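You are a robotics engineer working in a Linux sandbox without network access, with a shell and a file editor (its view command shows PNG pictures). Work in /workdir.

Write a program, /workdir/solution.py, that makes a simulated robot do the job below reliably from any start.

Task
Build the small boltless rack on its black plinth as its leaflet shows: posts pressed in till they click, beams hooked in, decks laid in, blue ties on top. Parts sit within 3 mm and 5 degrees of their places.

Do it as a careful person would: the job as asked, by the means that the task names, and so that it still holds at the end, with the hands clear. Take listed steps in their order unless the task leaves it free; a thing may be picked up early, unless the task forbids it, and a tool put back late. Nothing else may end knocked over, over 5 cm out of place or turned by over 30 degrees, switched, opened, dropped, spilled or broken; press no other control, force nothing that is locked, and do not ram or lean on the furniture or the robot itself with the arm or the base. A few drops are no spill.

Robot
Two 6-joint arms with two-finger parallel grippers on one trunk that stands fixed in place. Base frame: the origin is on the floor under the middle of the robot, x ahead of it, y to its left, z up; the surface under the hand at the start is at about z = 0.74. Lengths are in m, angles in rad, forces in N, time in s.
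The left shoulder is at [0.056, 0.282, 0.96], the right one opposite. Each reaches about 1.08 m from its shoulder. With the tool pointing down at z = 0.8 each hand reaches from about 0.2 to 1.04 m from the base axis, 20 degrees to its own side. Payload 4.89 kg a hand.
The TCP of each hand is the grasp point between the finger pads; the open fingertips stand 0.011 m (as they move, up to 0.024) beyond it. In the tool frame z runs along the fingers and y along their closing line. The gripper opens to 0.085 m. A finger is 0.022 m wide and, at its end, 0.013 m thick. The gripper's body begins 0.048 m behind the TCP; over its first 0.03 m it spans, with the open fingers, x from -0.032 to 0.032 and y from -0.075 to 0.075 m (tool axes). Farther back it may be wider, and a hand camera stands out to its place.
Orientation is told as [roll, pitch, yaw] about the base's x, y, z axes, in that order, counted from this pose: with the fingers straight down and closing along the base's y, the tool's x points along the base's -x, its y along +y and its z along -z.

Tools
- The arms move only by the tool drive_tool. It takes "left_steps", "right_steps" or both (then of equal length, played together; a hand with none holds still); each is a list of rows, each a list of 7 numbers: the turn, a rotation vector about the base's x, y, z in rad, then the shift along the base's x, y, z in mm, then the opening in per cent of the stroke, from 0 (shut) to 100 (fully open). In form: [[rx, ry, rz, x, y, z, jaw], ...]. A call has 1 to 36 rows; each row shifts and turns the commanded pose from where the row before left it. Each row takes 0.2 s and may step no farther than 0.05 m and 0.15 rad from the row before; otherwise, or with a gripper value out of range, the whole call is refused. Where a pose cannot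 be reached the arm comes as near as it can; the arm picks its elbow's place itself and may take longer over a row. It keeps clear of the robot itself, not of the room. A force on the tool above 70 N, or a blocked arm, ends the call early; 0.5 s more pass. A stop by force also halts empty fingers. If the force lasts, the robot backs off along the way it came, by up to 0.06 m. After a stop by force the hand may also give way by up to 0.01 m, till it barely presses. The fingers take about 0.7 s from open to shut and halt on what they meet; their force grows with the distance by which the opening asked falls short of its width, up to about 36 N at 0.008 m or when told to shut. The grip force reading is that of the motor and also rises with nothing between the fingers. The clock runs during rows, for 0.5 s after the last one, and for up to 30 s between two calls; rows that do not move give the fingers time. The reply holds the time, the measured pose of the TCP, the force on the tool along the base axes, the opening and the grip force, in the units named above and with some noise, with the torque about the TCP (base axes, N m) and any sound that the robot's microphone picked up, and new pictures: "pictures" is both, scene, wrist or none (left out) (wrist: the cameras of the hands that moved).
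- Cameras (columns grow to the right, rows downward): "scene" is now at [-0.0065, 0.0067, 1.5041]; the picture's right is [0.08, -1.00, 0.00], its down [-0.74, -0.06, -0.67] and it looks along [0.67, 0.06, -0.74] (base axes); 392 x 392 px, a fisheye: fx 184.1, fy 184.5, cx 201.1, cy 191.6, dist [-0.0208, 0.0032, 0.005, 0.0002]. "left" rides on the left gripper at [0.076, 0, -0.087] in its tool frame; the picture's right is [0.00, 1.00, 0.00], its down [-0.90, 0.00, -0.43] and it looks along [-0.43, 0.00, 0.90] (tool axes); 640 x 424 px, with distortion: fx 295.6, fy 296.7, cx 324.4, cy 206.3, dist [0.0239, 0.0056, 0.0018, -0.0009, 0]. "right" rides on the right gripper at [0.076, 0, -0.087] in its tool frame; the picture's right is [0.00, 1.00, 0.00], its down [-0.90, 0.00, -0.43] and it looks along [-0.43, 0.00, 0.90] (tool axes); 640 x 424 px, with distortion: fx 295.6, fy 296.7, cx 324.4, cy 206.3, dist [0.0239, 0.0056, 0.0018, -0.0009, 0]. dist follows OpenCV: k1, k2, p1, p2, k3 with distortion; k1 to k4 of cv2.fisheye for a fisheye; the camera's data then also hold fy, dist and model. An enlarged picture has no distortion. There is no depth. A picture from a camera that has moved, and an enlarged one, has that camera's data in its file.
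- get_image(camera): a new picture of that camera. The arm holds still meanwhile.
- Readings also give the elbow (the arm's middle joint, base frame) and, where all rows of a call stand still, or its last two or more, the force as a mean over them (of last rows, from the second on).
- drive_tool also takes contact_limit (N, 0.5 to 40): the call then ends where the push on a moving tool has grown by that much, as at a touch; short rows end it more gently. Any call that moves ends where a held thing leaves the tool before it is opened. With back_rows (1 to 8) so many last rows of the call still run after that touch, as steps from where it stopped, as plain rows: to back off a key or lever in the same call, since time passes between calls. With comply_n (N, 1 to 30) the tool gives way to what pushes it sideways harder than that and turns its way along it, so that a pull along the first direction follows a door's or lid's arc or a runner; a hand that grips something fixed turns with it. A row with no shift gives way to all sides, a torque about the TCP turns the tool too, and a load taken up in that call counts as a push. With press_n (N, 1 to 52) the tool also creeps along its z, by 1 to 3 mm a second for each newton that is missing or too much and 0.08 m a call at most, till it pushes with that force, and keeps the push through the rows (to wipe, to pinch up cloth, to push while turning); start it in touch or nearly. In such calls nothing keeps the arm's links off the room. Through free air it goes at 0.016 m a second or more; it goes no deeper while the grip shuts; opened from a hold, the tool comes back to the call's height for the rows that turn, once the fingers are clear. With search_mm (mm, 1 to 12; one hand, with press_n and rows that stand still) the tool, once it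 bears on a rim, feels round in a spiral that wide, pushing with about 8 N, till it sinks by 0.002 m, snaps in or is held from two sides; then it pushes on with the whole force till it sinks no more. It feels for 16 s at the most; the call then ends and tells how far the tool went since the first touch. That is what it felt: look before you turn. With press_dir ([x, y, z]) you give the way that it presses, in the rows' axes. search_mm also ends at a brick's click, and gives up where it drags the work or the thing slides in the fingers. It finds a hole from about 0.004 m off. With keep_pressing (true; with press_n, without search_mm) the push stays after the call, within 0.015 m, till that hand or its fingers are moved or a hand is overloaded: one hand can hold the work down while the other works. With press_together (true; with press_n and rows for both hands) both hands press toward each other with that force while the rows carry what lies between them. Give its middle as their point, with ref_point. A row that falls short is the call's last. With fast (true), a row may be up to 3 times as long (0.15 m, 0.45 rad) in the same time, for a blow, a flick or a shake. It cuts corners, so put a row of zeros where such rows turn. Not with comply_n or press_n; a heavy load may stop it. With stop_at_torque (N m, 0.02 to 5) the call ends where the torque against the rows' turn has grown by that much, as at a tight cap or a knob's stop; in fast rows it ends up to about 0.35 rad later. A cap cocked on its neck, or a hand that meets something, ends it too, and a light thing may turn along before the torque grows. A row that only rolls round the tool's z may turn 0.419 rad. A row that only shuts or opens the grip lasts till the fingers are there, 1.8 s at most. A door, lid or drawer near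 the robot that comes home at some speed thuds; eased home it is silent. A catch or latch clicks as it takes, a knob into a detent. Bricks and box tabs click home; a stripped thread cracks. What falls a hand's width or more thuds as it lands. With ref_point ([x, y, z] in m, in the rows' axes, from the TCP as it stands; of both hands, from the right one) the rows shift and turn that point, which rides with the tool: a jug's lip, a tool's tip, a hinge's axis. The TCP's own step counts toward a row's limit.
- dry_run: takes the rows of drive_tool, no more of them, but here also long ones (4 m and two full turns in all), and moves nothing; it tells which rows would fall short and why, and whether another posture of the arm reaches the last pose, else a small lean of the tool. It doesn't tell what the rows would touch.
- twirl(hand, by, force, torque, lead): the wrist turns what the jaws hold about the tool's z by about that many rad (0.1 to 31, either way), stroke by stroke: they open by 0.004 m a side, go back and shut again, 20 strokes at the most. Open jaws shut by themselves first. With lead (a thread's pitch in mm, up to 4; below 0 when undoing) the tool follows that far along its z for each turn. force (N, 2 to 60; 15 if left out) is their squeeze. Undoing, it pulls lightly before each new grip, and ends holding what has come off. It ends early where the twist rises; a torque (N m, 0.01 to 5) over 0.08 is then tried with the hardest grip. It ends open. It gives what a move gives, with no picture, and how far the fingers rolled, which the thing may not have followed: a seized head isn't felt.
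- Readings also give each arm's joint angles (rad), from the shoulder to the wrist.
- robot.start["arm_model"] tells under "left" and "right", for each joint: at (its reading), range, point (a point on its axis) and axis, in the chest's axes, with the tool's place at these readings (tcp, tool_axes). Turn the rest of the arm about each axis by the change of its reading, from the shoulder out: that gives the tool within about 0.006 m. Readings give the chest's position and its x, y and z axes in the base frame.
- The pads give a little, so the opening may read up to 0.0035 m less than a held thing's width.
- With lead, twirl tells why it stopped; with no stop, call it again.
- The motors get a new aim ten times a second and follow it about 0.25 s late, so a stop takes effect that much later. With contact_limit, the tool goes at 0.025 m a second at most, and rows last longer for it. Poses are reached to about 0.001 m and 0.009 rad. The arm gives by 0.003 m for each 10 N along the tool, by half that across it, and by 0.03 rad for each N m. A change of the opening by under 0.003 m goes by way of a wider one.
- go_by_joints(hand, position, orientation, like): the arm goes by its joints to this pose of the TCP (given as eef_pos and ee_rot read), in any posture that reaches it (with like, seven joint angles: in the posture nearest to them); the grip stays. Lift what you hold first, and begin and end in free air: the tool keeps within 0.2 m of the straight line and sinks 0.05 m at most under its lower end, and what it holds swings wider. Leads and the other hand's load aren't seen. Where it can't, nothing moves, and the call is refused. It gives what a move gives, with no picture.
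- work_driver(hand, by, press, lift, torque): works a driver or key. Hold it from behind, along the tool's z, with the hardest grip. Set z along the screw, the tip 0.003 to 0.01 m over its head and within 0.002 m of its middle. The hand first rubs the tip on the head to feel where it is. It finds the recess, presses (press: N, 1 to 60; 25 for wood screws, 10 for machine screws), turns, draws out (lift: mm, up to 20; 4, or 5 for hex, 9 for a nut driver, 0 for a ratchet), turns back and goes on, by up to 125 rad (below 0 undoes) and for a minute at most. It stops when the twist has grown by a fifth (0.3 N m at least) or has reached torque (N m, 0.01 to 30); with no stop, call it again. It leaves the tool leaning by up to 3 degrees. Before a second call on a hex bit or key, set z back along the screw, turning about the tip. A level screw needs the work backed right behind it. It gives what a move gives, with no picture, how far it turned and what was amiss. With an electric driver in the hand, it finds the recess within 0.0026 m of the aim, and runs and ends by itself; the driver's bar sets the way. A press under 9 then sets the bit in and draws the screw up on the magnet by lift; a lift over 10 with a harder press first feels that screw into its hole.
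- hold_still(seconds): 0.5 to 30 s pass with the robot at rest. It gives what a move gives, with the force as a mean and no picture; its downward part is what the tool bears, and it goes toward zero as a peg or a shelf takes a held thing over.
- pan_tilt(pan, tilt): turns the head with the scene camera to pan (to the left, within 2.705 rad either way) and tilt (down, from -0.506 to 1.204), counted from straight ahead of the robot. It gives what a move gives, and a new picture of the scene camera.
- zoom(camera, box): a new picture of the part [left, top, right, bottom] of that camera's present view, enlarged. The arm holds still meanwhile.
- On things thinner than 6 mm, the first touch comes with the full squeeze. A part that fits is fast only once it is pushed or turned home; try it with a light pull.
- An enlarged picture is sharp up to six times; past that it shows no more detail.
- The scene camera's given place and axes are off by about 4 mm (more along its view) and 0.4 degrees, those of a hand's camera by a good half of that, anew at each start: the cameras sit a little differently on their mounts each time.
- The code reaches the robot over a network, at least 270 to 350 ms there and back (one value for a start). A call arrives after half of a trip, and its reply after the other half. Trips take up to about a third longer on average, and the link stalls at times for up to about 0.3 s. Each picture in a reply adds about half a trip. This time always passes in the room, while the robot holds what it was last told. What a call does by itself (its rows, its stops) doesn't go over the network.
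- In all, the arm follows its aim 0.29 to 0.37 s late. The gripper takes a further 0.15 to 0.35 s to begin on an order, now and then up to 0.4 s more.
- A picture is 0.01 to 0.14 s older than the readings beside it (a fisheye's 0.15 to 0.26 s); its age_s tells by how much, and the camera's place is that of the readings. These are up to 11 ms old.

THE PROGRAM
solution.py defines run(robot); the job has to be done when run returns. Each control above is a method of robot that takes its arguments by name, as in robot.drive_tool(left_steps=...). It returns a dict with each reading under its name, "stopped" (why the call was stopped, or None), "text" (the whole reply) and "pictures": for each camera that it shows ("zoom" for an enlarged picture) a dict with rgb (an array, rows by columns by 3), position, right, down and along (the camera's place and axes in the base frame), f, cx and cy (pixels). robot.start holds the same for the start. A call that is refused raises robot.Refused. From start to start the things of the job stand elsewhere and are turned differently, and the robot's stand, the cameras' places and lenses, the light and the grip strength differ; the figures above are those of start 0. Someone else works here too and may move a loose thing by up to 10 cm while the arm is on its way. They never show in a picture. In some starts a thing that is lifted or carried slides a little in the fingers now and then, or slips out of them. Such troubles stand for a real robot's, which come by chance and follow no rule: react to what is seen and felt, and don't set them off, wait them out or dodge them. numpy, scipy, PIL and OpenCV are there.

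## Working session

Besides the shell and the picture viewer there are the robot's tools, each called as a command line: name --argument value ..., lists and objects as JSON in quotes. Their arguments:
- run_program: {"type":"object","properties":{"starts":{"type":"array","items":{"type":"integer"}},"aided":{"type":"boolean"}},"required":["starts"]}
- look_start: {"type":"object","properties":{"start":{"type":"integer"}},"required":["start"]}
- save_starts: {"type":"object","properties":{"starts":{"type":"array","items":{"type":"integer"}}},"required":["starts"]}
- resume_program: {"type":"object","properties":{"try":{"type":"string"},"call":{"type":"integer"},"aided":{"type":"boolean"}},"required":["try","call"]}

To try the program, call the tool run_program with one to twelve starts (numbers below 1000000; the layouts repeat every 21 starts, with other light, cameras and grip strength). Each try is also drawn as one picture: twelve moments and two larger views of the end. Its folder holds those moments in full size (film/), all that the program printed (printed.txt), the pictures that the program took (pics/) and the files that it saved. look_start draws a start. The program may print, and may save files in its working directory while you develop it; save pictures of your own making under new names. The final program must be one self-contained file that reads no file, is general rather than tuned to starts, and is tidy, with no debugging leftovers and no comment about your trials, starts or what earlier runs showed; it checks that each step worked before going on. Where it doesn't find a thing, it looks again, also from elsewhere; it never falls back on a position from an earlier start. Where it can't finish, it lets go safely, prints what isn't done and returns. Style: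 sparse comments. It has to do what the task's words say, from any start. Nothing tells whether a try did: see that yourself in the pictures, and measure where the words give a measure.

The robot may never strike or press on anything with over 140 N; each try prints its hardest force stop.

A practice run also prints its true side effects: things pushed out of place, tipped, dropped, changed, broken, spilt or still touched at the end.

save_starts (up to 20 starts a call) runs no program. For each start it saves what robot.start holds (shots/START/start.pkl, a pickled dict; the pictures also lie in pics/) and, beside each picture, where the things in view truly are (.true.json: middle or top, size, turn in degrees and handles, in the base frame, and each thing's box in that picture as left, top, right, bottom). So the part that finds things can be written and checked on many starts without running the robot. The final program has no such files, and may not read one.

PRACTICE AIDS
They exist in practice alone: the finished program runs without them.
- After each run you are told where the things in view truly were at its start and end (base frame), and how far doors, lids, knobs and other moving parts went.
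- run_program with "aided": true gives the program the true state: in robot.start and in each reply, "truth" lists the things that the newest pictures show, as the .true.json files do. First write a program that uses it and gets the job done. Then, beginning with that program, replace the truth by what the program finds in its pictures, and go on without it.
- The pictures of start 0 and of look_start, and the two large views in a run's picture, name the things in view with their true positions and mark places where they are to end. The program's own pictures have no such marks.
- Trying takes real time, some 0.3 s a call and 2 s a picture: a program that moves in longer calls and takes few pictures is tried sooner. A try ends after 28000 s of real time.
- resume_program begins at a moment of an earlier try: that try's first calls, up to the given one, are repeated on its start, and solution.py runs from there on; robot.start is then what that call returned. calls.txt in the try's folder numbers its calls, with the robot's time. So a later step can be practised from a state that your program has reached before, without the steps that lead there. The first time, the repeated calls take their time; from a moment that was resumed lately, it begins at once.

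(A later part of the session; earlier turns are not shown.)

```bash
cd /workdir && cat src/00*.py src/10_geom.py src/20_shapes.py src/30_vision.py 2>/dev/null
```

```text
"""Builds the small boltless rack on its plinth, as its leaflet shows."""
import copy
import itertools
from collections import Counter, namedtuple

import cv2
import numpy as np
from scipy import ndimage
from scipy.optimize import linear_sum_assignment
from scipy.sparse.csgraph import dijkstra
from scipy.spatial.distance import cdist
from scipy.spatial.transform import Rotation

MM = 1e-3
DEG = np.pi / 180
X, Y, Z = np.eye(3)
HANDS = ('left', 'right')


# ---------------------------------------------------------------- poses

def pose(position=(0, 0, 0), rotation=np.eye(3)):
    T = np.zeros(np.broadcast_shapes(np.shape(position)[:-1], np.shape(rotation)[:-2]) + (4, 4))
    T[..., :3, :3], T[..., :3, 3], T[..., 3, 3] = rotation, position, 1
    return T


def turn(vector):
    return Rotation.from_rotvec(vector).as_matrix()


def turn_of(R):
    return Rotation.from_matrix(R).as_rotvec()


def inverse(T):
    back = np.swapaxes(T[..., :3, :3], -1, -2)
    return pose(-(back @ T[..., :3, 3:])[..., 0], back)


def apply(T, points):
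    return points @ np.swapaxes(T[..., :3, :3], -1, -2) + (T[:3, 3] if T.ndim == 2 else T[..., None, :3, 3])


def shifted(T, by):
    return pose(T[..., :3, 3] + by, T[..., :3, :3])


def turned(T, vector, about):
    R = turn(vector)
    return pose(about - R @ about, R) @ T


def unit(v):
    return v / np.maximum(np.linalg.norm(v, axis=-1, keepdims=True), 1e-12)


def heading(v):
    return np.arctan2(v[1], v[0])


def dot(a, b):
    return np.sum(a * b, -1)


def flat_pose(x, y, z, yaw):
    return pose((x, y, z), turn(Z * yaw))


def gap(A, B):
    """Distance and angle between two poses."""
    return np.linalg.norm(A[:3, 3] - B[:3, 3]), np.linalg.norm(turn_of(A[:3, :3].T @ B[:3, :3]))


def between(A, B, step=4 * MM):
    """Poses on the straight way from A to B, without A."""
    shift, spin = B[:3, 3] - A[:3, 3], turn_of(B[:3, :3] @ A[:3, :3].T)
    count = max(1, int(np.ceil(max(np.linalg.norm(shift), 0.2 * np.linalg.norm(spin)) / step)))
    shares = np.arange(1, count + 1)[:, None] / count
    return pose(A[:3, 3] + shares * shift, turn(shares * spin) @ A[:3, :3])

# ---------------------------------------------------------------- shapes

def box(x, y, z, rounding=0.0):
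    """A box in mm; a single number stands for a size centred on zero."""
    spans = [(-s / 2, s / 2) if np.isscalar(s) else sorted(s) for s in (x, y, z)]
    return np.r_[np.array(spans).T.ravel(), rounding] * MM


class Shape:
    """A union of boxes, with sample points along its real edges."""

    def __init__(self, boxes, spacing=3.0, colours=0):
        self.boxes = boxes = np.c_[np.array(boxes)[:, :7], np.broadcast_to(colours, len(boxes))]
        self.low, self.high = boxes[:, :3], boxes[:, 3:6]
        self.middle = (self.low.min(0) + self.high.max(0)) / 2
        self.half = self.high.max(0) - self.middle
        self.radius = np.linalg.norm(self.half)
        rows = []
        for b, axis, s1, s2 in itertools.product(boxes, range(3), (-1, 1), (-1, 1)):
            t, n1, n2 = np.roll(np.eye(3), -axis, 0) * [[1], [s1], [s2]]
            half = (b[3:6] - b[:3]) / 2
            length = 2 * half[axis] - 2.4 * MM
            count = int(np.ceil(length / (spacing * MM)))
            for along in ((np.arange(count) + 0.5) / max(count, 1) - 0.5) * length:
                rows.append(np.r_[b[:3] + half + half * (n1 + n2) + t * along, t, n1, n2, b[6:]])
        rows = np.array(rows)
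        p, n1, n2 = rows[:, :3], rows[:, 6:9], rows[:, 9:12]
        covered = [self.distance(p + 0.1 * MM * n) < 0 for n in (n1 - n2, n2 - n1, n1 + n2)]
        rows = rows[~np.any(covered, 0)]
        self.points, self.tangent, self.side1, self.side2 = np.split(rows[:, :12], 4, 1)
        self.rounding, self.colours = rows[:, 12:13], rows[:, 13].astype(int)

    def distance(self, points):
        q = np.maximum(self.low - points[..., None, :], points[..., None, :] - self.high)
        return (np.linalg.norm(np.maximum(q, 0), axis=-1) + np.minimum(q.max(-1), 0)).min(-1)

    def hides(self, eye, points, grow=0.0):
        """Which points lie behind this shape as seen from the eye."""
        ray = points - eye
        ray = np.where(np.abs(ray) < 1e-9, 1e-9, ray)[:, None, :]
        a, b = (self.low - grow - eye) / ray, (self.high + grow - eye) / ray
        enter, leave = np.minimum(a, b).max(-1), np.maximum(a, b).min(-1)
        return ((enter < leave) & (enter < 1) & (leave > 0)).any(1)


SIGNS = (-1, 1)
TABLE_Z = 0.74
POST_LENGTH = 205 * MM
POCKET_TOPS = (94, 164)
SOCKET_X, SOCKET_Y = 110, 52
PLINTH_TOP, SOCKET_TOP = 16, 38

BOXES = {
    'plinth': [box(260, 140, (4, PLINTH_TOP), 1.2)] +
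              [box((sx * SOCKET_X - 11.3, sx * SOCKET_X + 11.3), (sy * SOCKET_Y - 13.3, sy * SOCKET_Y + 13.3),
                   (PLINTH_TOP, SOCKET_TOP), 0.3) for sx in SIGNS for sy in SIGNS],
    'post': [box(16, 20, (0, 205), 1.4)] +
            [box((s * 8, s * 17.4), 13.6, (top - 17.5, top), 0.3) for s in SIGNS for top in POCKET_TOPS],
    'beam': [box(203, 10, (13, 27), 0.8)] + [box((s * 95.5, s * 101.5), 8, (0, 13), 0.8) for s in SIGNS],
    'deck': [box(180, 114, (8, 11), 0.4), box(172, 92, (0, 8), 1.5), box(4, 100, (11, 35), 1.0)],
    'tie': [box(22, 130, (12, 21), 1.0)] + [box(21.5, (s * 39, s * 64.8), (0, 12), 0.3) for s in SIGNS],
}
KINDS = list(BOXES)
SHAPES = {kind: Shape(BOXES[kind], 3.5, i) for i, kind in enumerate(KINDS)}


class Part:
    def __init__(self, kind, T):
        self.kind, self.shape, self.pose = kind, SHAPES[kind], T
        self.shunned = 0.0

    @property
    def middle(self):
        return apply(self.pose, self.shape.middle)

    @property
    def solid(self):
        return self.shape, self.pose


def fingertip(width):
    """How far the fingertips stand beyond the TCP at this opening."""
    return np.sqrt(0.0575 ** 2 - (width / 2 - 0.0057) ** 2) - 0.033


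def hand_outline(width):
    """Boxes in the tool frame that cover what the hand hides from a camera."""
    w, tip = width / MM / 2, fingertip(width) / MM
    boxes = [box(76, 76, (-250, -62)), box(40, 60, (-62, -46))]
    for s in SIGNS:
        boxes += [box(23, (s * (w - 0.3), s * (w + 8.5)), (tip - 39, tip + 0.5)),
                  box(19, (s * (w + 2), s * (w + 15)), (tip - 45, tip - 4)),
                  box(30, (s * (w + 2), s * (w + 33)), (tip - 60, tip - 34)),
                  box(40, (s * min(w + 1, 8), s * (w + 17)), (-90, tip - 42)),
                  box(30, (s * 50, s * 76), (-90, -22))]
    return Shape(boxes, 1e3)


# ---------------------------------------------------------------- pictures and model fitting

CAMERA_IN_TOOL = pose((0.0757, 0.0, -0.087), turn(-0.4452 * Y) @ turn(90 * DEG * Z))


class Camera:
    """Holds how a camera sits on its mount, compared with its given place."""

    def __init__(self, place_error, turn_error):
        self.error = self.expected = np.zeros(6)
        self.spread = np.repeat([turn_error, place_error], 3)
        self.table_tone = None

    def settle(self):
        self.expected, self.spread = self.error, np.repeat([0.0006, 0.0003], 3)

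    @property
    def correction(self):
        return pose(self.error[3:], turn(self.error[:3]))


def given_pose(picture):
    axes = np.c_[picture['right'], picture['down'], picture['along']]
    return pose(picture['position'], Rotation.from_matrix(axes).as_matrix())


def ramp(value, zero, one):
    return np.clip((value - zero) / (one - zero), 0, 1)


def tones(rgb):
    logs = np.log(rgb + 4)
    return np.stack([logs[..., 0] - logs[..., 1], logs[..., 2] - logs[..., 1], logs.mean(-1)], -1)


class View:
    def __init__(self, picture, camera, screens=(), balls=np.zeros((0, 4))):
        self.camera, self.screens, self.balls = camera, list(screens), balls
        self.given = given_pose(picture)
        self.focal = np.array([picture['f'], picture.get('fy', picture['f'])])
        self.centre = np.array([picture['cx'], picture['cy']])
        self.lens = picture.get('dist', np.zeros(4))
        self.fisheye = picture.get('model') == 'fisheye'
        self.rgb = np.asarray(picture['rgb'], np.float32)
        self.size = np.array(self.rgb.shape[1::-1])
        self.slopes, self.colours = {}, None

    @property
    def pose(self):
        return self.given @ self.camera.correction

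    def project(self, points):
        """Pixels of points in the base frame, and which of them are in the picture."""
        q = apply(inverse(self.pose), points)
        x, y = np.moveaxis(q[..., :2] / np.maximum(q[..., 2:], 1e-3), -1, 0)
        r2, k = x * x + y * y, self.lens
        if self.fisheye:
            a = np.arctan(np.sqrt(r2))
            scale = a * np.polyval(np.r_[k[3::-1], 1], a * a) / np.sqrt(r2 + 1e-12)
            x, y = x * scale, y * scale
        else:
            scale = 1 + k[0] * r2 + k[1] * r2 * r2
            x, y = (x * scale + 2 * k[2] * x * y + k[3] * (r2 + 2 * x * x),
                    y * scale + 2 * k[3] * x * y + k[2] * (r2 + 2 * y * y))
        uv = np.stack([x, y], -1) * self.focal + self.centre
        return uv, (q[..., 2] > 0.02) & np.all((uv > 2) & (uv < self.size - 3), -1)

    def hidden(self, points, others=()):
        eye = self.pose[:3, 3]
        centres, radii = self.balls[:, :3] - eye, self.balls[:, 3]
        along = unit(points - eye) @ centres.T
        mask = ((dot(centres, centres) - along ** 2 < radii ** 2) & (along > 0) &
                (along < np.linalg.norm(points - eye, axis=1)[:, None])).any(1)
        for shape, T in self.screens + [(p.shape, p.pose) for p in others]:
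            back = inverse(T)
            e, q = apply(back, eye), apply(back, points)
            ray = q - e
            t = np.clip(ray @ (shape.middle - e) / np.sum(ray * ray, 1), 0, 1)
            near = np.linalg.norm(e + t[:, None] * ray - shape.middle, axis=1) < shape.radius
            mask[near] |= shape.hides(e, q[near])
        return mask

    def likeness(self, uv):
        """How much these pixels look like each kind of part and, last, like the table."""
        if self.colours is None:
            red, blue, light = np.moveaxis(tones(cv2.GaussianBlur(self.rgb, (0, 0), 0.7)) - self.camera.table_tone, -1, 0)
            grey = ramp(blue - red, 0.03, 0.1) * ramp(blue - red, 0.5, 0.35)
            cool = grey * ramp(blue - red, 0.07, 0.15)
            self.colours = np.dstack([cool * ramp(light, -0.4, -0.6),
                                      grey * ramp(light, 0.35, 0.05) * ramp(light, -1.4, -0.6),
                                      ramp(red, 0.33, 0.45),
                                      cool * ramp(light, -0.6, -0.35),
                                      ramp(blue, 0.25, 0.4) * ramp(blue + 0.6 * red, 0.12, 0.25),
                                      ramp(np.hypot(red, blue), 0.08, 0.04) * ramp(light, -0.8, -0.5)]).astype(np.float32)
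        u, v = np.moveaxis(np.clip(uv + 0.5, 0, self.size - 1).astype(int), -1, 0)
        return self.colours[v, u]

    def edge_strength(self, uv, normal, blur):
        """Contrast across the given directions, less the contrast along them."""
        if blur not in self.slopes:
            smooth = cv2.GaussianBlur(self.rgb, (0, 0), blur)
            light = cv2.GaussianBlur(self.rgb.mean(2), (0, 0), 8 * blur + 4)[..., None] + 25
            self.slopes[blur] = [cv2.Scharr(smooth, -1, *d, scale=np.hypot(blur, 0.8) / 32) / light
                                 for d in ((1, 0), (0, 1))]
        gx, gy = (sample(g, uv) for g in self.slopes[blur])
        nx, ny = normal[..., :1], normal[..., 1:]
        return np.linalg.norm(gx * nx + gy * ny, axis=-1) - 0.7 * np.linalg.norm(gy * nx - gx * ny, axis=-1)


def sample(image, uv):
    flat = uv.reshape(-1, 2).astype(np.float32)
    padded = np.resize(flat, (len(flat) // 512 + 1, 512, 2))
    values = cv2.remap(image, padded, None, cv2.INTER_LINEAR, borderMode=cv2.BORDER_REPLICATE)
    return values.reshape((-1,) + image.shape[2:])[:len(flat)].reshape(uv.shape[:-1] + image.shape[2:])


class Edges:
    """The edge points of a part that a view shows, with their pixels and outward pixel normals."""

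    def __init__(self, view, part, others):
        shape, T = part.solid
        eye = apply(inverse(T), view.pose[:3, 3])
        sight = unit(eye - shape.points)
        facing = np.array([dot(sight, shape.side1), dot(sight, shape.side2)])
        outline = facing.min(0) < 0.08
        corner = unit(shape.side1 + shape.side2)
        across = unit(np.cross(shape.tangent, sight))
        across *= np.where(dot(across, corner) < 0, -1, 1)[:, None]
        points = apply(T, shape.points + shape.rounding * (np.where(outline[:, None], across, corner) - shape.side1 - shape.side2))
        uv, keep = view.project(points)
        keep &= (facing.max(0) > 0.08) & (np.abs(dot(sight, shape.tangent)) < 0.97)
        keep[keep] = ~shape.hides(eye, (shape.points + 0.3 * MM * corner)[keep])
        keep[keep] = ~view.hidden(points[keep], [p for p in others if p is not part])
        self.view, self.points, self.uv = view, points[keep], uv[keep]
        self.outline, self.colours = outline[keep], shape.colours[keep]
        along, out = view.project(self.points + MM * np.array([shape.tangent, across])[:, keep] @ T[:3, :3].T)[0] - self.uv
        normal = unit(along)[:, ::-1] * [1, -1]
        self.normal = normal * np.where(dot(normal, out) < 0, -1, 1)[:, None]

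    def search(self, reach):
        """Looks across each edge point, up to reach (m); gives pixel offsets, their trust and the search width."""
        view, normal, rows = self.view, self.normal[:, None], np.arange(len(self.uv))
        scale = view.focal[0] / apply(inverse(view.pose), self.points)[:, 2]
        width = np.clip(reach * scale, 1.5, 40)
        blur = float(np.clip(2.0 ** np.round(np.log2(np.median(width) / 6)), 0.5, 4))
        steps = np.linspace(-1, 1, 25)
        probes = self.uv[:, None] + (width[:, None] * steps)[..., None] * normal
        strength = view.edge_strength(probes, normal, blur)
        aside = normal * np.maximum(1.5 * MM * scale, 1.6)[:, None, None]
        inner, outer = (view.likeness(probes + s * aside)[rows, :, self.colours] for s in SIGNS)
        fitting = np.where(self.outline[:, None], 0.15 + 0.85 * inner * (1 - 0.5 * outer), 0.15 + 0.25 * np.minimum(inner, outer))
        mid = strength[:, 1:-1]
        peaks = (mid >= strength[:, :-2]) & (mid > strength[:, 2:]) & (mid > 0)
        merit = np.where(peaks, np.sqrt(np.abs(mid)) * (fitting * np.exp(-1.5 * steps ** 2))[:, 1:-1], 0)
        best = merit.argmax(1) + 1
        a, b, c = (strength[rows, best + k] for k in (-1, 0, 1))
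        fine = np.clip(0.5 * (a - c) / np.minimum(a - 2 * b + c, -1e-9), -0.5, 0.5)
        trust = np.where(merit.max(1) > 0, b * b / (b * b + 0.02 ** 2), 0) * fitting[rows, best]
        return (steps[best] + fine / 12) * width, trust, width


def fit(parts, views, reaches, freedom, others=(), cameras=()):
    """Moves the parts (and corrects the cameras) till their edges lie on those in the views.

    freedom(part) gives how far each may turn about and shift along the base's axes, or a 6x6 stiffness.
    """
    count = 6 * (len(parts) + len(cameras))
    moved = np.zeros(count)
    stiffness = np.zeros((count, count))
    for i, spread in enumerate([freedom(p) for p in parts] + [c.spread for c in cameras]):
        stiffness[6 * i:6 * i + 6, 6 * i:6 * i + 6] = spread if np.ndim(spread) == 2 else np.diag(1 / spread ** 2)
    moved[6 * len(parts):] = np.ravel([c.error - c.expected for c in cameras])
    for reach in reaches:
        rows, offsets, trusts, widths = [], [], [], []
        for view, (i, part) in itertools.product(views, enumerate(parts)):
            edges = Edges(view, part, {*parts, *others})
            if len(edges.uv) < 5:
                continue
            offset, trust, width = edges.search(reach * MM)
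            T, points, normal = view.pose, edges.points, edges.normal
            q = apply(inverse(T), points)
            pull = np.c_[normal, -np.sum(normal * q[:, :2], 1) / q[:, 2]] * view.focal[0] / q[:, 2:]
            push = pull @ T[:3, :3].T
            J = np.zeros((len(q), count))
            J[:, 6 * i:6 * i + 6] = np.c_[np.cross(points - part.middle, push), push]
            if view.camera in cameras:
                k = 6 * (len(parts) + list(cameras).index(view.camera))
                J[:, k:k + 6] = -np.c_[np.cross(q, pull), pull]
            noise = np.hypot(1.0, 0.5 * MM * view.focal[0] / q[:, 2])
            rows.append(J)
            offsets.append(offset)
            trusts.append(trust / noise ** 2)
            widths.append(width)
        if not rows:
            return
        J, offset, trust, width = (np.concatenate(v) for v in (rows, offsets, trusts, widths))
        step = np.zeros(count)
        for tolerance in (0.8, 0.45, 0.3):
            weight = trust / (1 + ((offset - J @ step) / (tolerance * width)) ** 2) ** 2
            step = np.linalg.solve((J.T * weight) @ J + stiffness, (J.T * weight) @ offset - stiffness @ moved)
        moved += step
        for part, s in zip(parts, step.reshape(-1, 6)):
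            part.pose = shifted(turned(part.pose, s[:3], part.middle), s[3:])
        for camera, s in zip(cameras, step.reshape(-1, 6)[len(parts):]):
            camera.error = camera.error + s


def edge_support(part, views, others=()):
    """The share of the part's visible edges that the views bear out, and how many points that rests on."""
    good = total = 0.0
    for view in views:
        edges = Edges(view, part, others)
        if len(edges.uv) >= 5:
            offset, trust, width = edges.search(1.5 * MM)
            good += np.sum(trust * np.exp(-(offset / (0.55 * width)) ** 2))
            total += np.where(edges.outline, 1, 0.4).sum()
    return good / max(total, 1e-9), total


def free(_):
    return np.repeat([0.3, 0.03], 3)


def level(_):
    return np.array([1e-5, 1e-5, 0.3, 0.03, 0.03, 0.003])


def snug(_):
    return np.repeat([0.01, 0.003], 3)


def on_table(_):
    return np.array([1e-5, 1e-5, 0.1, 0.01, 0.01, 1e-4])


def pinched(part, tool):
    """Stiffness for a part between the pads: it may slide and swivel in their plane."""
    R = tool[:3, :3].T
    to_tool = np.block([[R, np.zeros((3, 3))], [R @ np.cross(tool[:3, 3] - part.middle, np.eye(3)), R]])
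    return to_tool.T @ np.diag(1 / np.array([0.01, 0.06, 0.01, 0.004, 0.0007, 0.004]) ** 2) @ to_tool
```

```bash
cd /workdir && cat src/40_body.py src/50_grasps.py src/60_robot.py
```

```text
# ---------------------------------------------------------------- reach, clearance and paths

TOOL_DOWN = np.diag([-1.0, 1.0, -1.0])
UPPER_ARM, FOREARM, WRIST_ASIDE, WRIST_LINK, TOOL_LENGTH = 0.425, 0.392, 0.134, 0.1, 0.242
LINK_RADII = np.array([0.06] * 4 + [0.065] + [0.047] * 6 + [0.056] * 2 + [0.05] * 5)
CLUTTER_Z = TABLE_Z + 0.045
FAR = 0.06


def linkage(side, T):
    """For tool poses: the reach to spare (below zero: not reached), the last joint's heading, the links' balls."""
    base = np.array([0.06, 0.42 * side, 0.96])
    x, z = T[:, :3, 0], T[:, :3, 2]
    wrist = T[:, :3, 3] - TOOL_LENGTH * z
    out = np.hypot(*(wrist - base).T[:2])
    swing = heading((wrist - base).T) + side * np.arcsin(np.minimum(WRIST_ASIDE / out, 1))
    ahead = np.stack([np.cos(swing), np.sin(swing), 0 * swing], 1)
    inward = -side * np.cross(Z, ahead)
    link = unit(np.cross(z, -side * inward))
    knee = wrist - WRIST_LINK * link
    joint = knee - WRIST_ASIDE * inward
    span = np.linalg.norm(joint - base, axis=1)
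    rise = np.arcsin((joint - base)[:, 2] / span) + np.arccos(
        np.clip((UPPER_ARM ** 2 + span ** 2 - FOREARM ** 2) / (2 * UPPER_ARM * span), -1, 1))
    elbow = base + UPPER_ARM * (np.cos(rise)[:, None] * ahead + np.sin(rise)[:, None] * Z)
    roll = np.arctan2(dot(np.cross(link, x), z), -dot(link, x))
    spare = np.min([UPPER_ARM + FOREARM - span, 0.3 * (2.98 - np.abs(roll)), out - 0.24, dot(joint - base, ahead) - 0.15,
                    0.3 * (0.92 - np.abs(dot(z, inward))), 0.3 * (0.75 + dot(z, ahead)), 0.3 * (0.4 - z[:, 2])], 0)
    balls = [base + t * (elbow - base) + 0.138 * inward for t in (0.4, 0.6, 0.8, 1)] + [elbow]
    balls += [elbow + t * (joint - elbow) for t in np.arange(1, 7) / 7] + [joint, joint + 0.06 * inward]
    balls += [knee, knee + 0.05 * link, wrist - 0.015 * z, wrist + 0.03 * z, wrist + 0.07 * z]
    return spare, swing + roll, np.stack(balls, 1)


def hand_balls(width):
    """Balls (x, y, z, radius) in the tool frame that fill the hand."""
    w, tip = width / MM / 2, fingertip(width) / MM
    knuckle = np.array([w + 25.5, tip - 51])
    crank = np.array([55.2, -63.5]) + np.array([6.9, -23.8]) * width / 0.085
    balls = [(0, 0, -80, 32), (0, 0, -92, 40), (0, 0, -120, 41), (0, 0, -145, 41),
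             (84, 0, -96, 25), (55, 0, -122, 20), (-40, 0, -98, 25)]
    for sx, sy in itertools.product(SIGNS, SIGNS):
        balls += [(4.5 * sx, sy * (w + 6.5), tip - back, 6.5) for back in (6.5, 16, 26, 36)]
        balls += [(8 * sx, sy * (w + out), tip - 3, 3) for out in (3, 8)]
        balls += [(4 * sx, sy * y, z, 11) for y, z in ((w + 15, tip - 40), knuckle, (knuckle + crank) / 2, crank)]
        balls += [(9 * sx, sy * (w / 2 + 10), tip / 2 - 61, 12)]
    return np.array(balls) * MM


def distance_to(things, points, radii):
    """The least gap between each row of balls and the things, given as (shape, pose) or as balls."""
    least = np.full(points.shape[:-1], FAR)
    radii = np.broadcast_to(radii, least.shape)
    for thing in things:
        if isinstance(thing, tuple):
            shape, T = thing
            local = apply(inverse(T), points.reshape(-1, 3)).reshape(points.shape)
            near = (np.abs(local - shape.middle) - shape.half).max(-1) < radii + FAR
            gaps = shape.distance(local[near])
        else:
            low, high = (thing[:, :3] - thing[:, 3:]).min(0), (thing[:, :3] + thing[:, 3:]).max(0)
            near = np.maximum(low - points, points - high).max(-1) < radii + FAR
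            gaps = (cdist(points[near], thing[:, :3]) - thing[:, 3]).min(1)
        least[near] = np.minimum(least[near], gaps - radii[near])
    return least.min(-1)


class Body:
    """An arm with its fingers at some opening, perhaps with a load given as (shape, pose in the tool)."""

    def __init__(self, side, width, load=None):
        self.side, self.hand = side, hand_balls(width)
        if load:
            points = apply(load[1], load[0].points[::3])
            self.hand = np.r_[self.hand, np.c_[points, 0 * points[:, 0]]]
        self.radii = np.r_[self.hand[:, 3], LINK_RADII]

    def balls(self, T):
        return np.c_[np.r_[apply(T, self.hand[:, :3]), linkage(self.side, T[None])[2][0]], self.radii]

    def room(self, T, solids, zones=()):
        """For each tool pose: the gap to the solids and table, the gap to the zones of clutter, the spare reach."""
        spare, _, links = linkage(self.side, T)
        hand = apply(T, self.hand[:, :3])
        points = np.concatenate([hand, links], 1)
        lowest = (points[..., 2] - self.radii).min(1)
        own = np.linalg.norm(hand[:, 4:5] - links[:, 7:13], axis=2).min(1) - 0.085
        return np.c_[np.min([distance_to(solids, points, self.radii), lowest - TABLE_Z, own], 0),
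                     np.minimum(distance_to(zones, points, self.radii), lowest - CLUTTER_Z), spare]


def coordinates(side, T):
    """Place, tilt and unwound spin of a tool pose; straight lines in these suit the wrist."""
    axis = np.cross(-Z, T[:3, 2])
    tilt = unit(axis) * np.arctan2(np.linalg.norm(axis), -T[2, 2])
    spin = heading((turn(-tilt) @ T[:3, :3] @ TOOL_DOWN)[:, 0])
    spin += 2 * np.pi * np.round((linkage(side, T[None])[1][0] - spin) / (2 * np.pi))
    return np.r_[T[:3, 3], tilt[:2], spin]


def poses_at(c):
    return pose(c[:, :3], turn(c[:, 3:] * [1, 1, 0]) @ turn(c[:, 3:] * Z) @ TOOL_DOWN)


def find_path(body, start, goal, solids, zones, rng):
    """Tool poses from start to goal, spaced closer where there is less room; None if there is no way."""
    scale = np.array([1, 1, 1, 0.2, 0.2, 0.12])
    ends = np.array([coordinates(body.side, T) for T in (start, goal)])
    end_room = body.room(poses_at(ends), solids, zones)

    def margin(c, wanted):
        room = body.room(poses_at(c), solids, zones)
        away = cdist(c * scale, ends * scale)[..., None]
        need = np.minimum((end_room - 1.5 * MM + away * [4 * wanted, 0.2, 0.05]).min(1), [wanted, 0.015, 0.008])
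        return (room - need).min(1), room[:, 0]

    def line(a, b):
        return np.linspace(a, b, 2 + int(np.linalg.norm((b - a) * scale) / 0.007))

    for wanted, count in ((0.03, 120), (0.016, 250), (0.008, 500)):
        shares = rng.choice([0, 1, *rng.random(4)], count)[:, None] if count > 120 else rng.random((count, 1))
        spread = rng.uniform(0.2, 1.5, (count, 1)) * [0.07, 0.07, 0.07, 0.2, 0.2, 0.25]
        vias = ends[0] + shares * (ends[1] - ends[0]) + spread * (rng.normal(size=(count, 6)) + [-0.5, 0, 1, 0, 0, 0])
        steps = [np.r_[h * Z - b * T[:3, 2], 0, 0, 0] for T in (start, goal)
                 for h, b in ((0.05, 0), (0.12, 0), (0, 0.06), (0.05, 0.08), (0.22, 0.03))]
        vias = np.r_[np.repeat(ends, 5, 0) + steps, vias]
        nodes = np.r_[ends, vias[margin(vias, wanted)[0] > 0][:110]]
        cost, checked = cdist(nodes * scale, nodes * scale) + 0.03, {}
        while len(checked) < 160:
            length, previous = dijkstra(cost, indices=1, return_predecessors=True)
            if length[0] > 50:
                break
            route = [0]
            while route[-1] != 1:
                route.append(previous[route[-1]])
            legs = list(zip(route, route[1:]))
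            for a, b in legs:
                if (a, b) not in checked:
                    c = line(nodes[a], nodes[b])
                    checked[a, b] = margin(c[::5], wanted)
                    if checked[a, b][0].min() > 0:
                        checked[a, b] = margin(c, wanted)
                    if checked[a, b][0].min() <= 0:
                        cost[a, b] = cost[b, a] = 99
                        break
            else:
                rows = []
                for a, b in legs:
                    c = line(nodes[a], nodes[b])
                    pace = np.clip(0.7 * ndimage.minimum_filter1d(checked[a, b][1], 5), 0.006, 0.03)
                    time = np.r_[0, np.cumsum(np.linalg.norm((c[1] - c[0]) * scale * [1, 1, 1, 1.3, 1.3, 2]) / pace[1:])]
                    ticks = np.linspace(0, time[-1], 2 + int(time[-1]))[1:]
                    shares = np.interp(np.r_[ticks, time[-1]], time, np.linspace(0, 1, len(c)))
                    rows.append(c[0] + shares[:, None] * (c[-1] - c[0]))
                return poses_at(np.concatenate(rows))
    return None


# ---------------------------------------------------------------- grasps and places

JAW_ROOM = 13 * MM
BACK_OFF = 40 * MM
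LIFT = 28 * MM
HALF_TURN = pose(rotation=turn(np.pi * Z))

Way = namedtuple('Way', 'poses cost jaw_room', defaults=(0, JAW_ROOM))


class Grasps:
    """All the ways to hold one kind of part: tool poses in its frame, widths, costs."""

    def __init__(self, kind, families):
        found = []
        for closing, width, straight, points, angles, family_cost in families:
            shut = hand_balls((width + 1) * MM)
            for (point, point_cost), angle, spin in itertools.product(points, angles, SIGNS):
                z = turn(closing * angle * DEG) @ straight
                R = np.c_[np.cross(spin * closing, z), spin * closing, z]
                for depth, depth_cost in ((11, 0), (7, 0.25), (3.5, 0.7)):
                    G = pose(np.array(point) * MM + z * (depth * MM - fingertip(width * MM)), R)
                    shaken = shifted(G, 2.5 * MM * np.array([0 * z, z, R[:, 0], -R[:, 0]]))
                    if distance_to([(SHAPES[kind], np.eye(4))], apply(shaken, shut[:, :3]), shut[:, 3]).min() > 0:
                        found.append((G, width * MM, family_cost + point_cost + depth_cost))
        self.poses, self.widths, self.costs = (np.array(v) for v in zip(*found))


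def spots(axis, base, offsets, scale):
    return [(np.array(base) + axis * s, (s / scale) ** 2) for s in offsets]


AROUND = range(-180, 180, 15)
UPRIGHT = (-55, -45, -36, -28, -20, -10, 0, 10, 20, 28, 36, 45, 55)
POST_SPOTS = [((0, 0, 188), 0), ((0, 0, 120), 0.3), ((0, 0, 50), 1.0), ((0, 0, 17), 1.2)]
GRASPS = {
    'post': Grasps('post', [(X, 16, -Z, POST_SPOTS, AROUND, 0), (Y, 20, -Z, POST_SPOTS, AROUND, 0.1)]),
    'beam': Grasps('beam', [(Y, 10, -Z, spots(X, (0, 0, 20), range(-66, 67, 22), 50), UPRIGHT, 0),
                            (Y, 10, Z, spots(X, (0, 0, 20), (-45, 0, 45), 90), (-30, 0, 30), 1),
                            *[(Z, 14, s * Y, spots(X, (0, 0, 20), (-50, -25, 0, 25, 50), 90), (-40, -20, 0, 20, 40), 1)
                              for s in SIGNS]]),
    'deck': Grasps('deck', [(X, 4, -Z, spots(Y, (0, 0, 26), (-32, -16, 0, 16, 32), 30), UPRIGHT, 0)]),
    'tie': Grasps('tie', [(X, 22, -Z, spots(Y, (0, 0, 16), (-44, -22, 0, 22, 44), 35), UPRIGHT, 0),
                          (X, 22, Z, spots(Y, (0, 0, 14), (-25, 0, 25), 60), (-30, 0, 30), 1),
                          *[(Z, 9, s * X, spots(Y, (0, 0, 16.5), (-20, 0, 20), 60), (-30, 0, 30), 1) for s in SIGNS]]),
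}


class Slot:
    """A part's place in the plinth's frame (y away from the robot) and its way in, as offsets in mm."""

    def __init__(self, name, kind, place, way):
        self.name, self.kind = f'{name} {kind}', kind
        self.pose, self.way = pose(np.array(place) * MM), np.array(way) * MM

    def behind(self, other):
        return self.pose[0, 3] == other.pose[0, 3] and self.pose[1, 3] > other.pose[1, 3]


def rack_steps():
    """The leaflet's steps in order."""
    ends, rows = (('left', -SOCKET_X), ('right', SOCKET_X)), (('far', SOCKET_Y), ('near', -SOCKET_Y))
    steps = [[Slot(f'{row} {end}', 'post', (x, y, PLINTH_TOP), [(0, -8, 44), (0, 0, 28)]) for row, y in rows for end, x in ends]]
    for tier, top, heights in zip(('lower', 'upper'), POCKET_TOPS, ((112, 70, 14), (44, 14))):
        steps.append([Slot(f'{tier} {row}', 'beam', (0, y, PLINTH_TOP + top - 13), [(0, -40, 24), (0, -20, 20), (0, 0, 18)])
                      for row, y in rows])
        steps.append([Slot(tier, 'deck', (0, 0, PLINTH_TOP + top + 6), np.outer(heights, Z))])
    return steps + [[Slot(end, 'tie', (x, 0, PLINTH_TOP + 193), [(0, 0, 32), (0, 0, 17)]) for end, x in ends]]


def rate(side, grasps, way, solids, zones):
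    """The cost of each grasp for letting go or taking hold at the way's first pose and carrying along the rest."""
    at = way.poses[0] @ grasps.poses
    poses = np.array([at, shifted(at, -BACK_OFF / 2 * at[:, :3, 2]), shifted(at, -BACK_OFF * at[:, :3, 2])] +
                     [T @ grasps.poses for T in way.poses[1:]])
    spare = linkage(side, poses.reshape(-1, 4, 4))[0].reshape(len(poses), -1).min(0)
    bulk = hand_balls(0)[:7]
    above = (apply(at, bulk[:, :3])[..., 2] - bulk[:, 3]).min(1) - CLUTTER_Z
    gaps = np.where((spare > 3 * MM) & (above > -0.02), FAR, -1)
    for width, (i, T) in itertools.product(np.unique(grasps.widths), enumerate(poses)):
        left = np.flatnonzero((gaps > MM) & (grasps.widths == width))
        if len(left):
            body = Body(side, width + way.jaw_room * (i < 3))
            gaps[left] = np.minimum(gaps[left], body.room(T[left], solids)[:, 0])
            above[left] = np.minimum(above[left], distance_to(zones, apply(T[left], bulk[:, :3]), bulk[:, 3]))
    cost = (2 * np.clip(1 - spare / 0.025, 0, 1) ** 2 + 3 * np.clip(1 - gaps / 0.011, 0, 1) ** 2 +
            np.clip(1 - above / 0.01, 0, 6) + 1 + at[:, 2, 2] + 0.15 * (1 + at[:, 0, 0]))
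    return np.where(gaps > MM, cost, np.inf)


def best_rates(side, grasps, ways, solids, zones):
    """For each grasp the least cost over the ways, and the way that has it."""
    costs = np.full((len(ways), len(grasps.costs)), np.inf)
    for i, way in enumerate(ways):
        if np.min(costs + grasps.costs) + 2.5 > way.cost:
            costs[i] = rate(side, grasps, way, solids, zones) + way.cost
    return costs.min(0), [ways[i] for i in costs.argmin(0)]


def ways_out(part):
    """Ways to lift a part; a slim one may also turn a little as the fingers shut."""
    twists = [0]
    if part.kind != 'deck' and part.pose[2, 2] > 0.99 and part.pose[2, 3] < TABLE_Z + 4 * MM:
        twists += [s * a for a in (8, 16, 26) for s in SIGNS]
    axis, about = (part.pose[:3, 0], apply(part.pose, 20 * MM * Z)) if part.kind == 'beam' else (Z, part.middle)
    poses = [turned(part.pose, axis * a * DEG, about) for a in twists]
    return [Way([T, shifted(T, LIFT * Z)], abs(a) * 0.3, JAW_ROOM + abs(a) * 0.4 * MM) for T, a in zip(poses, twists)]


def ways_in(slot, plinth):
    """Ways into a slot, from the seat backwards; a beam at the end of the reach may go in leaning."""
    ways = []
    for lean, flip in itertools.product((0, 4, 8, 12) if slot.kind == 'beam' else (0,), (np.eye(4), HALF_TURN)):
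        seat = slot.pose @ turned(np.eye(4), X * lean * DEG, 8 * MM * Z) @ flip
        ways.append(Way([plinth @ shifted(seat, by) for by in (0 * Z, *slot.way[::-1])], lean * 0.3))
    return ways


BACKDROP = Shape([box((-110, 380), (150, 400), (0, 110)), box((-110, 380), (185, 400), (0, 280)),
                  box(2400, (340, 500), (0, 1200))], 1e3)


# ---------------------------------------------------------------- the robot

STROKE = 0.085


class Trouble(Exception):
    """A step did not go as planned."""


class Arm:
    def __init__(self, rig, name):
        self.rig, self.name, self.side = rig, name, 1 if name == 'left' else -1
        self.camera = Camera(0.0025, 0.004)
        self.wide = View(rig.reply['pictures'][name], self.camera)
        self.bias = np.zeros((2, 3))
        self.learn_bias(rig.reply['pictures'][name], 1)
        self.aim, self.opening = self.tool, STROKE
        self.load = self.held = None

    def reading(self, what):
        return np.array(self.rig.reply[f'{self.name}_{what}'])

    @property
    def tool(self):
        R = Rotation.from_euler('xyz', self.reading('ee_rot')).as_matrix() @ TOOL_DOWN
        return pose(self.reading('eef_pos') + self.bias[0], turn(self.bias[1]) @ R)

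    @property
    def width(self):
        return float(np.clip(self.reading('grip_width'), 0, STROKE))

    @property
    def force(self):
        known = f'{self.name}_mean force' in self.rig.reply
        return self.reading('mean force' if known else 'contact_force')

    @property
    def body(self):
        return Body(self.side, self.width, self.load and (self.load.shape, self.held))

    def learn_bias(self, picture, share):
        """Ties the readings to the frame in which the pictures are given."""
        seen, read = given_pose(picture) @ inverse(CAMERA_IN_TOOL), self.tool
        self.bias += share * np.array([seen[:3, 3] - read[:3, 3], turn_of(seen[:3, :3] @ read[:3, :3].T)])

    def send(self, steps, still=0, **options):
        """Plays rows of (turn, shift); gives the reason if they were cut short."""
        rows = [[*map(float, s[:3]), *map(float, s[3:] / MM), 100 * self.opening / STROKE]
                for s in [*steps, *np.zeros((still, 6))]]
        self.rig.heard = ''
        for i in range(0, len(rows), 36):
            self.rig.call('drive_tool', **{f'{self.name}_steps': rows[i:i + 36]}, **options)
            if self.load:
                self.load.pose = self.tool @ self.held
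            if self.rig.reply['stopped']:
                self.aim = self.tool
                return self.rig.reply['stopped']
        return None

    def follow(self, poses, **options):
        steps = [np.r_[turn_of(B[:3, :3] @ A[:3, :3].T), B[:3, 3] - A[:3, 3]] for A, B in zip([self.aim, *poses], poses)]
        self.aim = poses[-1]
        return self.send(steps, **options)

    def slide(self, goal, step=8 * MM, **options):
        return self.follow(between(self.aim, goal, step), **options)

    def trim(self, point, tolerance=0.5 * MM):
        """Takes out what the arm is off its aim, judged at a point given in the tool frame."""
        for _ in range(4):
            tool = self.tool
            spin = turn_of(self.aim[:3, :3] @ tool[:3, :3].T)
            shift = apply(self.aim, point) - apply(tool, point)
            if np.linalg.norm(shift) > 0.012 or np.linalg.norm(spin) > 0.06:
                self.aim = tool
                raise Trouble(f'the {self.name} arm fell short of its aim')
            if np.linalg.norm(shift) < tolerance and np.linalg.norm(spin) < 8 * tolerance:
                return
            self.send([0.7 * np.r_[spin, self.aim[:3, 3] - tool[:3, 3]]], still=2)

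    def set_jaws(self, opening):
        self.opening = float(np.clip(opening, 0, STROKE))
        self.send([], still=2)

    def look(self):
        self.send([], still=1, pictures='wrist')
        picture = self.rig.reply['pictures'][self.name]
        self.learn_bias(picture, 0.6)
        return self.rig.view(picture, self)


class Rig:
    """The robot with its newest readings."""

    def __init__(self, robot):
        self.robot, self.reply, self.heard = robot, robot.start, ''
        self.arms = [Arm(self, name) for name in HANDS]
        self.head = Camera(0.005, 0.007)
        self.cameras = [self.head] + [arm.camera for arm in self.arms]
        self.scene = self.view(robot.start['pictures']['scene'])

    def call(self, tool, **arguments):
        try:
            reply = getattr(self.robot, tool)(**arguments)
        except self.robot.Refused as refusal:
            raise Trouble(f'{tool} was refused: {refusal}') from None
        if 'left_eef_pos' in reply:
            self.reply = reply
        self.heard += ' '.join(line for line in reply['text'].split('\n') if 'heard' in line)
        return reply

    def other(self, arm):
        return self.arms[arm is self.arms[0]]

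    def view(self, picture, owner=None):
        """Wraps a picture together with the parts of the robot that may block it."""
        screens = [(hand_outline(arm.width), arm.tool) for arm in self.arms]
        balls = [Body(arm.side, arm.width).balls(arm.tool) for arm in self.arms if arm is not owner]
        balls = np.concatenate([b[b[:, 3] > 0.015] for b in balls])
        return View(picture, owner.camera if owner else self.head, screens, balls)

    def turn_head(self, target):
        sight = target - self.scene.pose[:3, 3]
        reply = self.call('pan_tilt', pan=float(heading(sight)), tilt=float(np.arccos(np.hypot(*unit(sight)[:2]))))
        self.scene = self.view(reply['pictures']['scene'])
        return self.scene

    def zoom(self, points, owner=None):
        """An enlarged picture round the points, from the head or from a hand; None if they are out of its sight."""
        wide = copy.copy(self.scene if owner is None else owner.wide)
        if owner:
            wide.given = owner.tool @ CAMERA_IN_TOOL
        uv, inside = wide.project(points)
        if inside.mean() < 0.5:
            return None
        low, high = uv[inside].min(0), uv[inside].max(0)
        half = wide.size / 2 * np.clip(np.max((high - low) / wide.size), 1 / 6, 0.8)
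        centre = np.clip((low + high) / 2, half, wide.size - half)
        frame = [int(v) for v in np.r_[centre - half, centre + half]]
        return self.view(self.call('zoom', camera=owner.name if owner else 'scene', box=frame)['pictures']['zoom'], owner)
```

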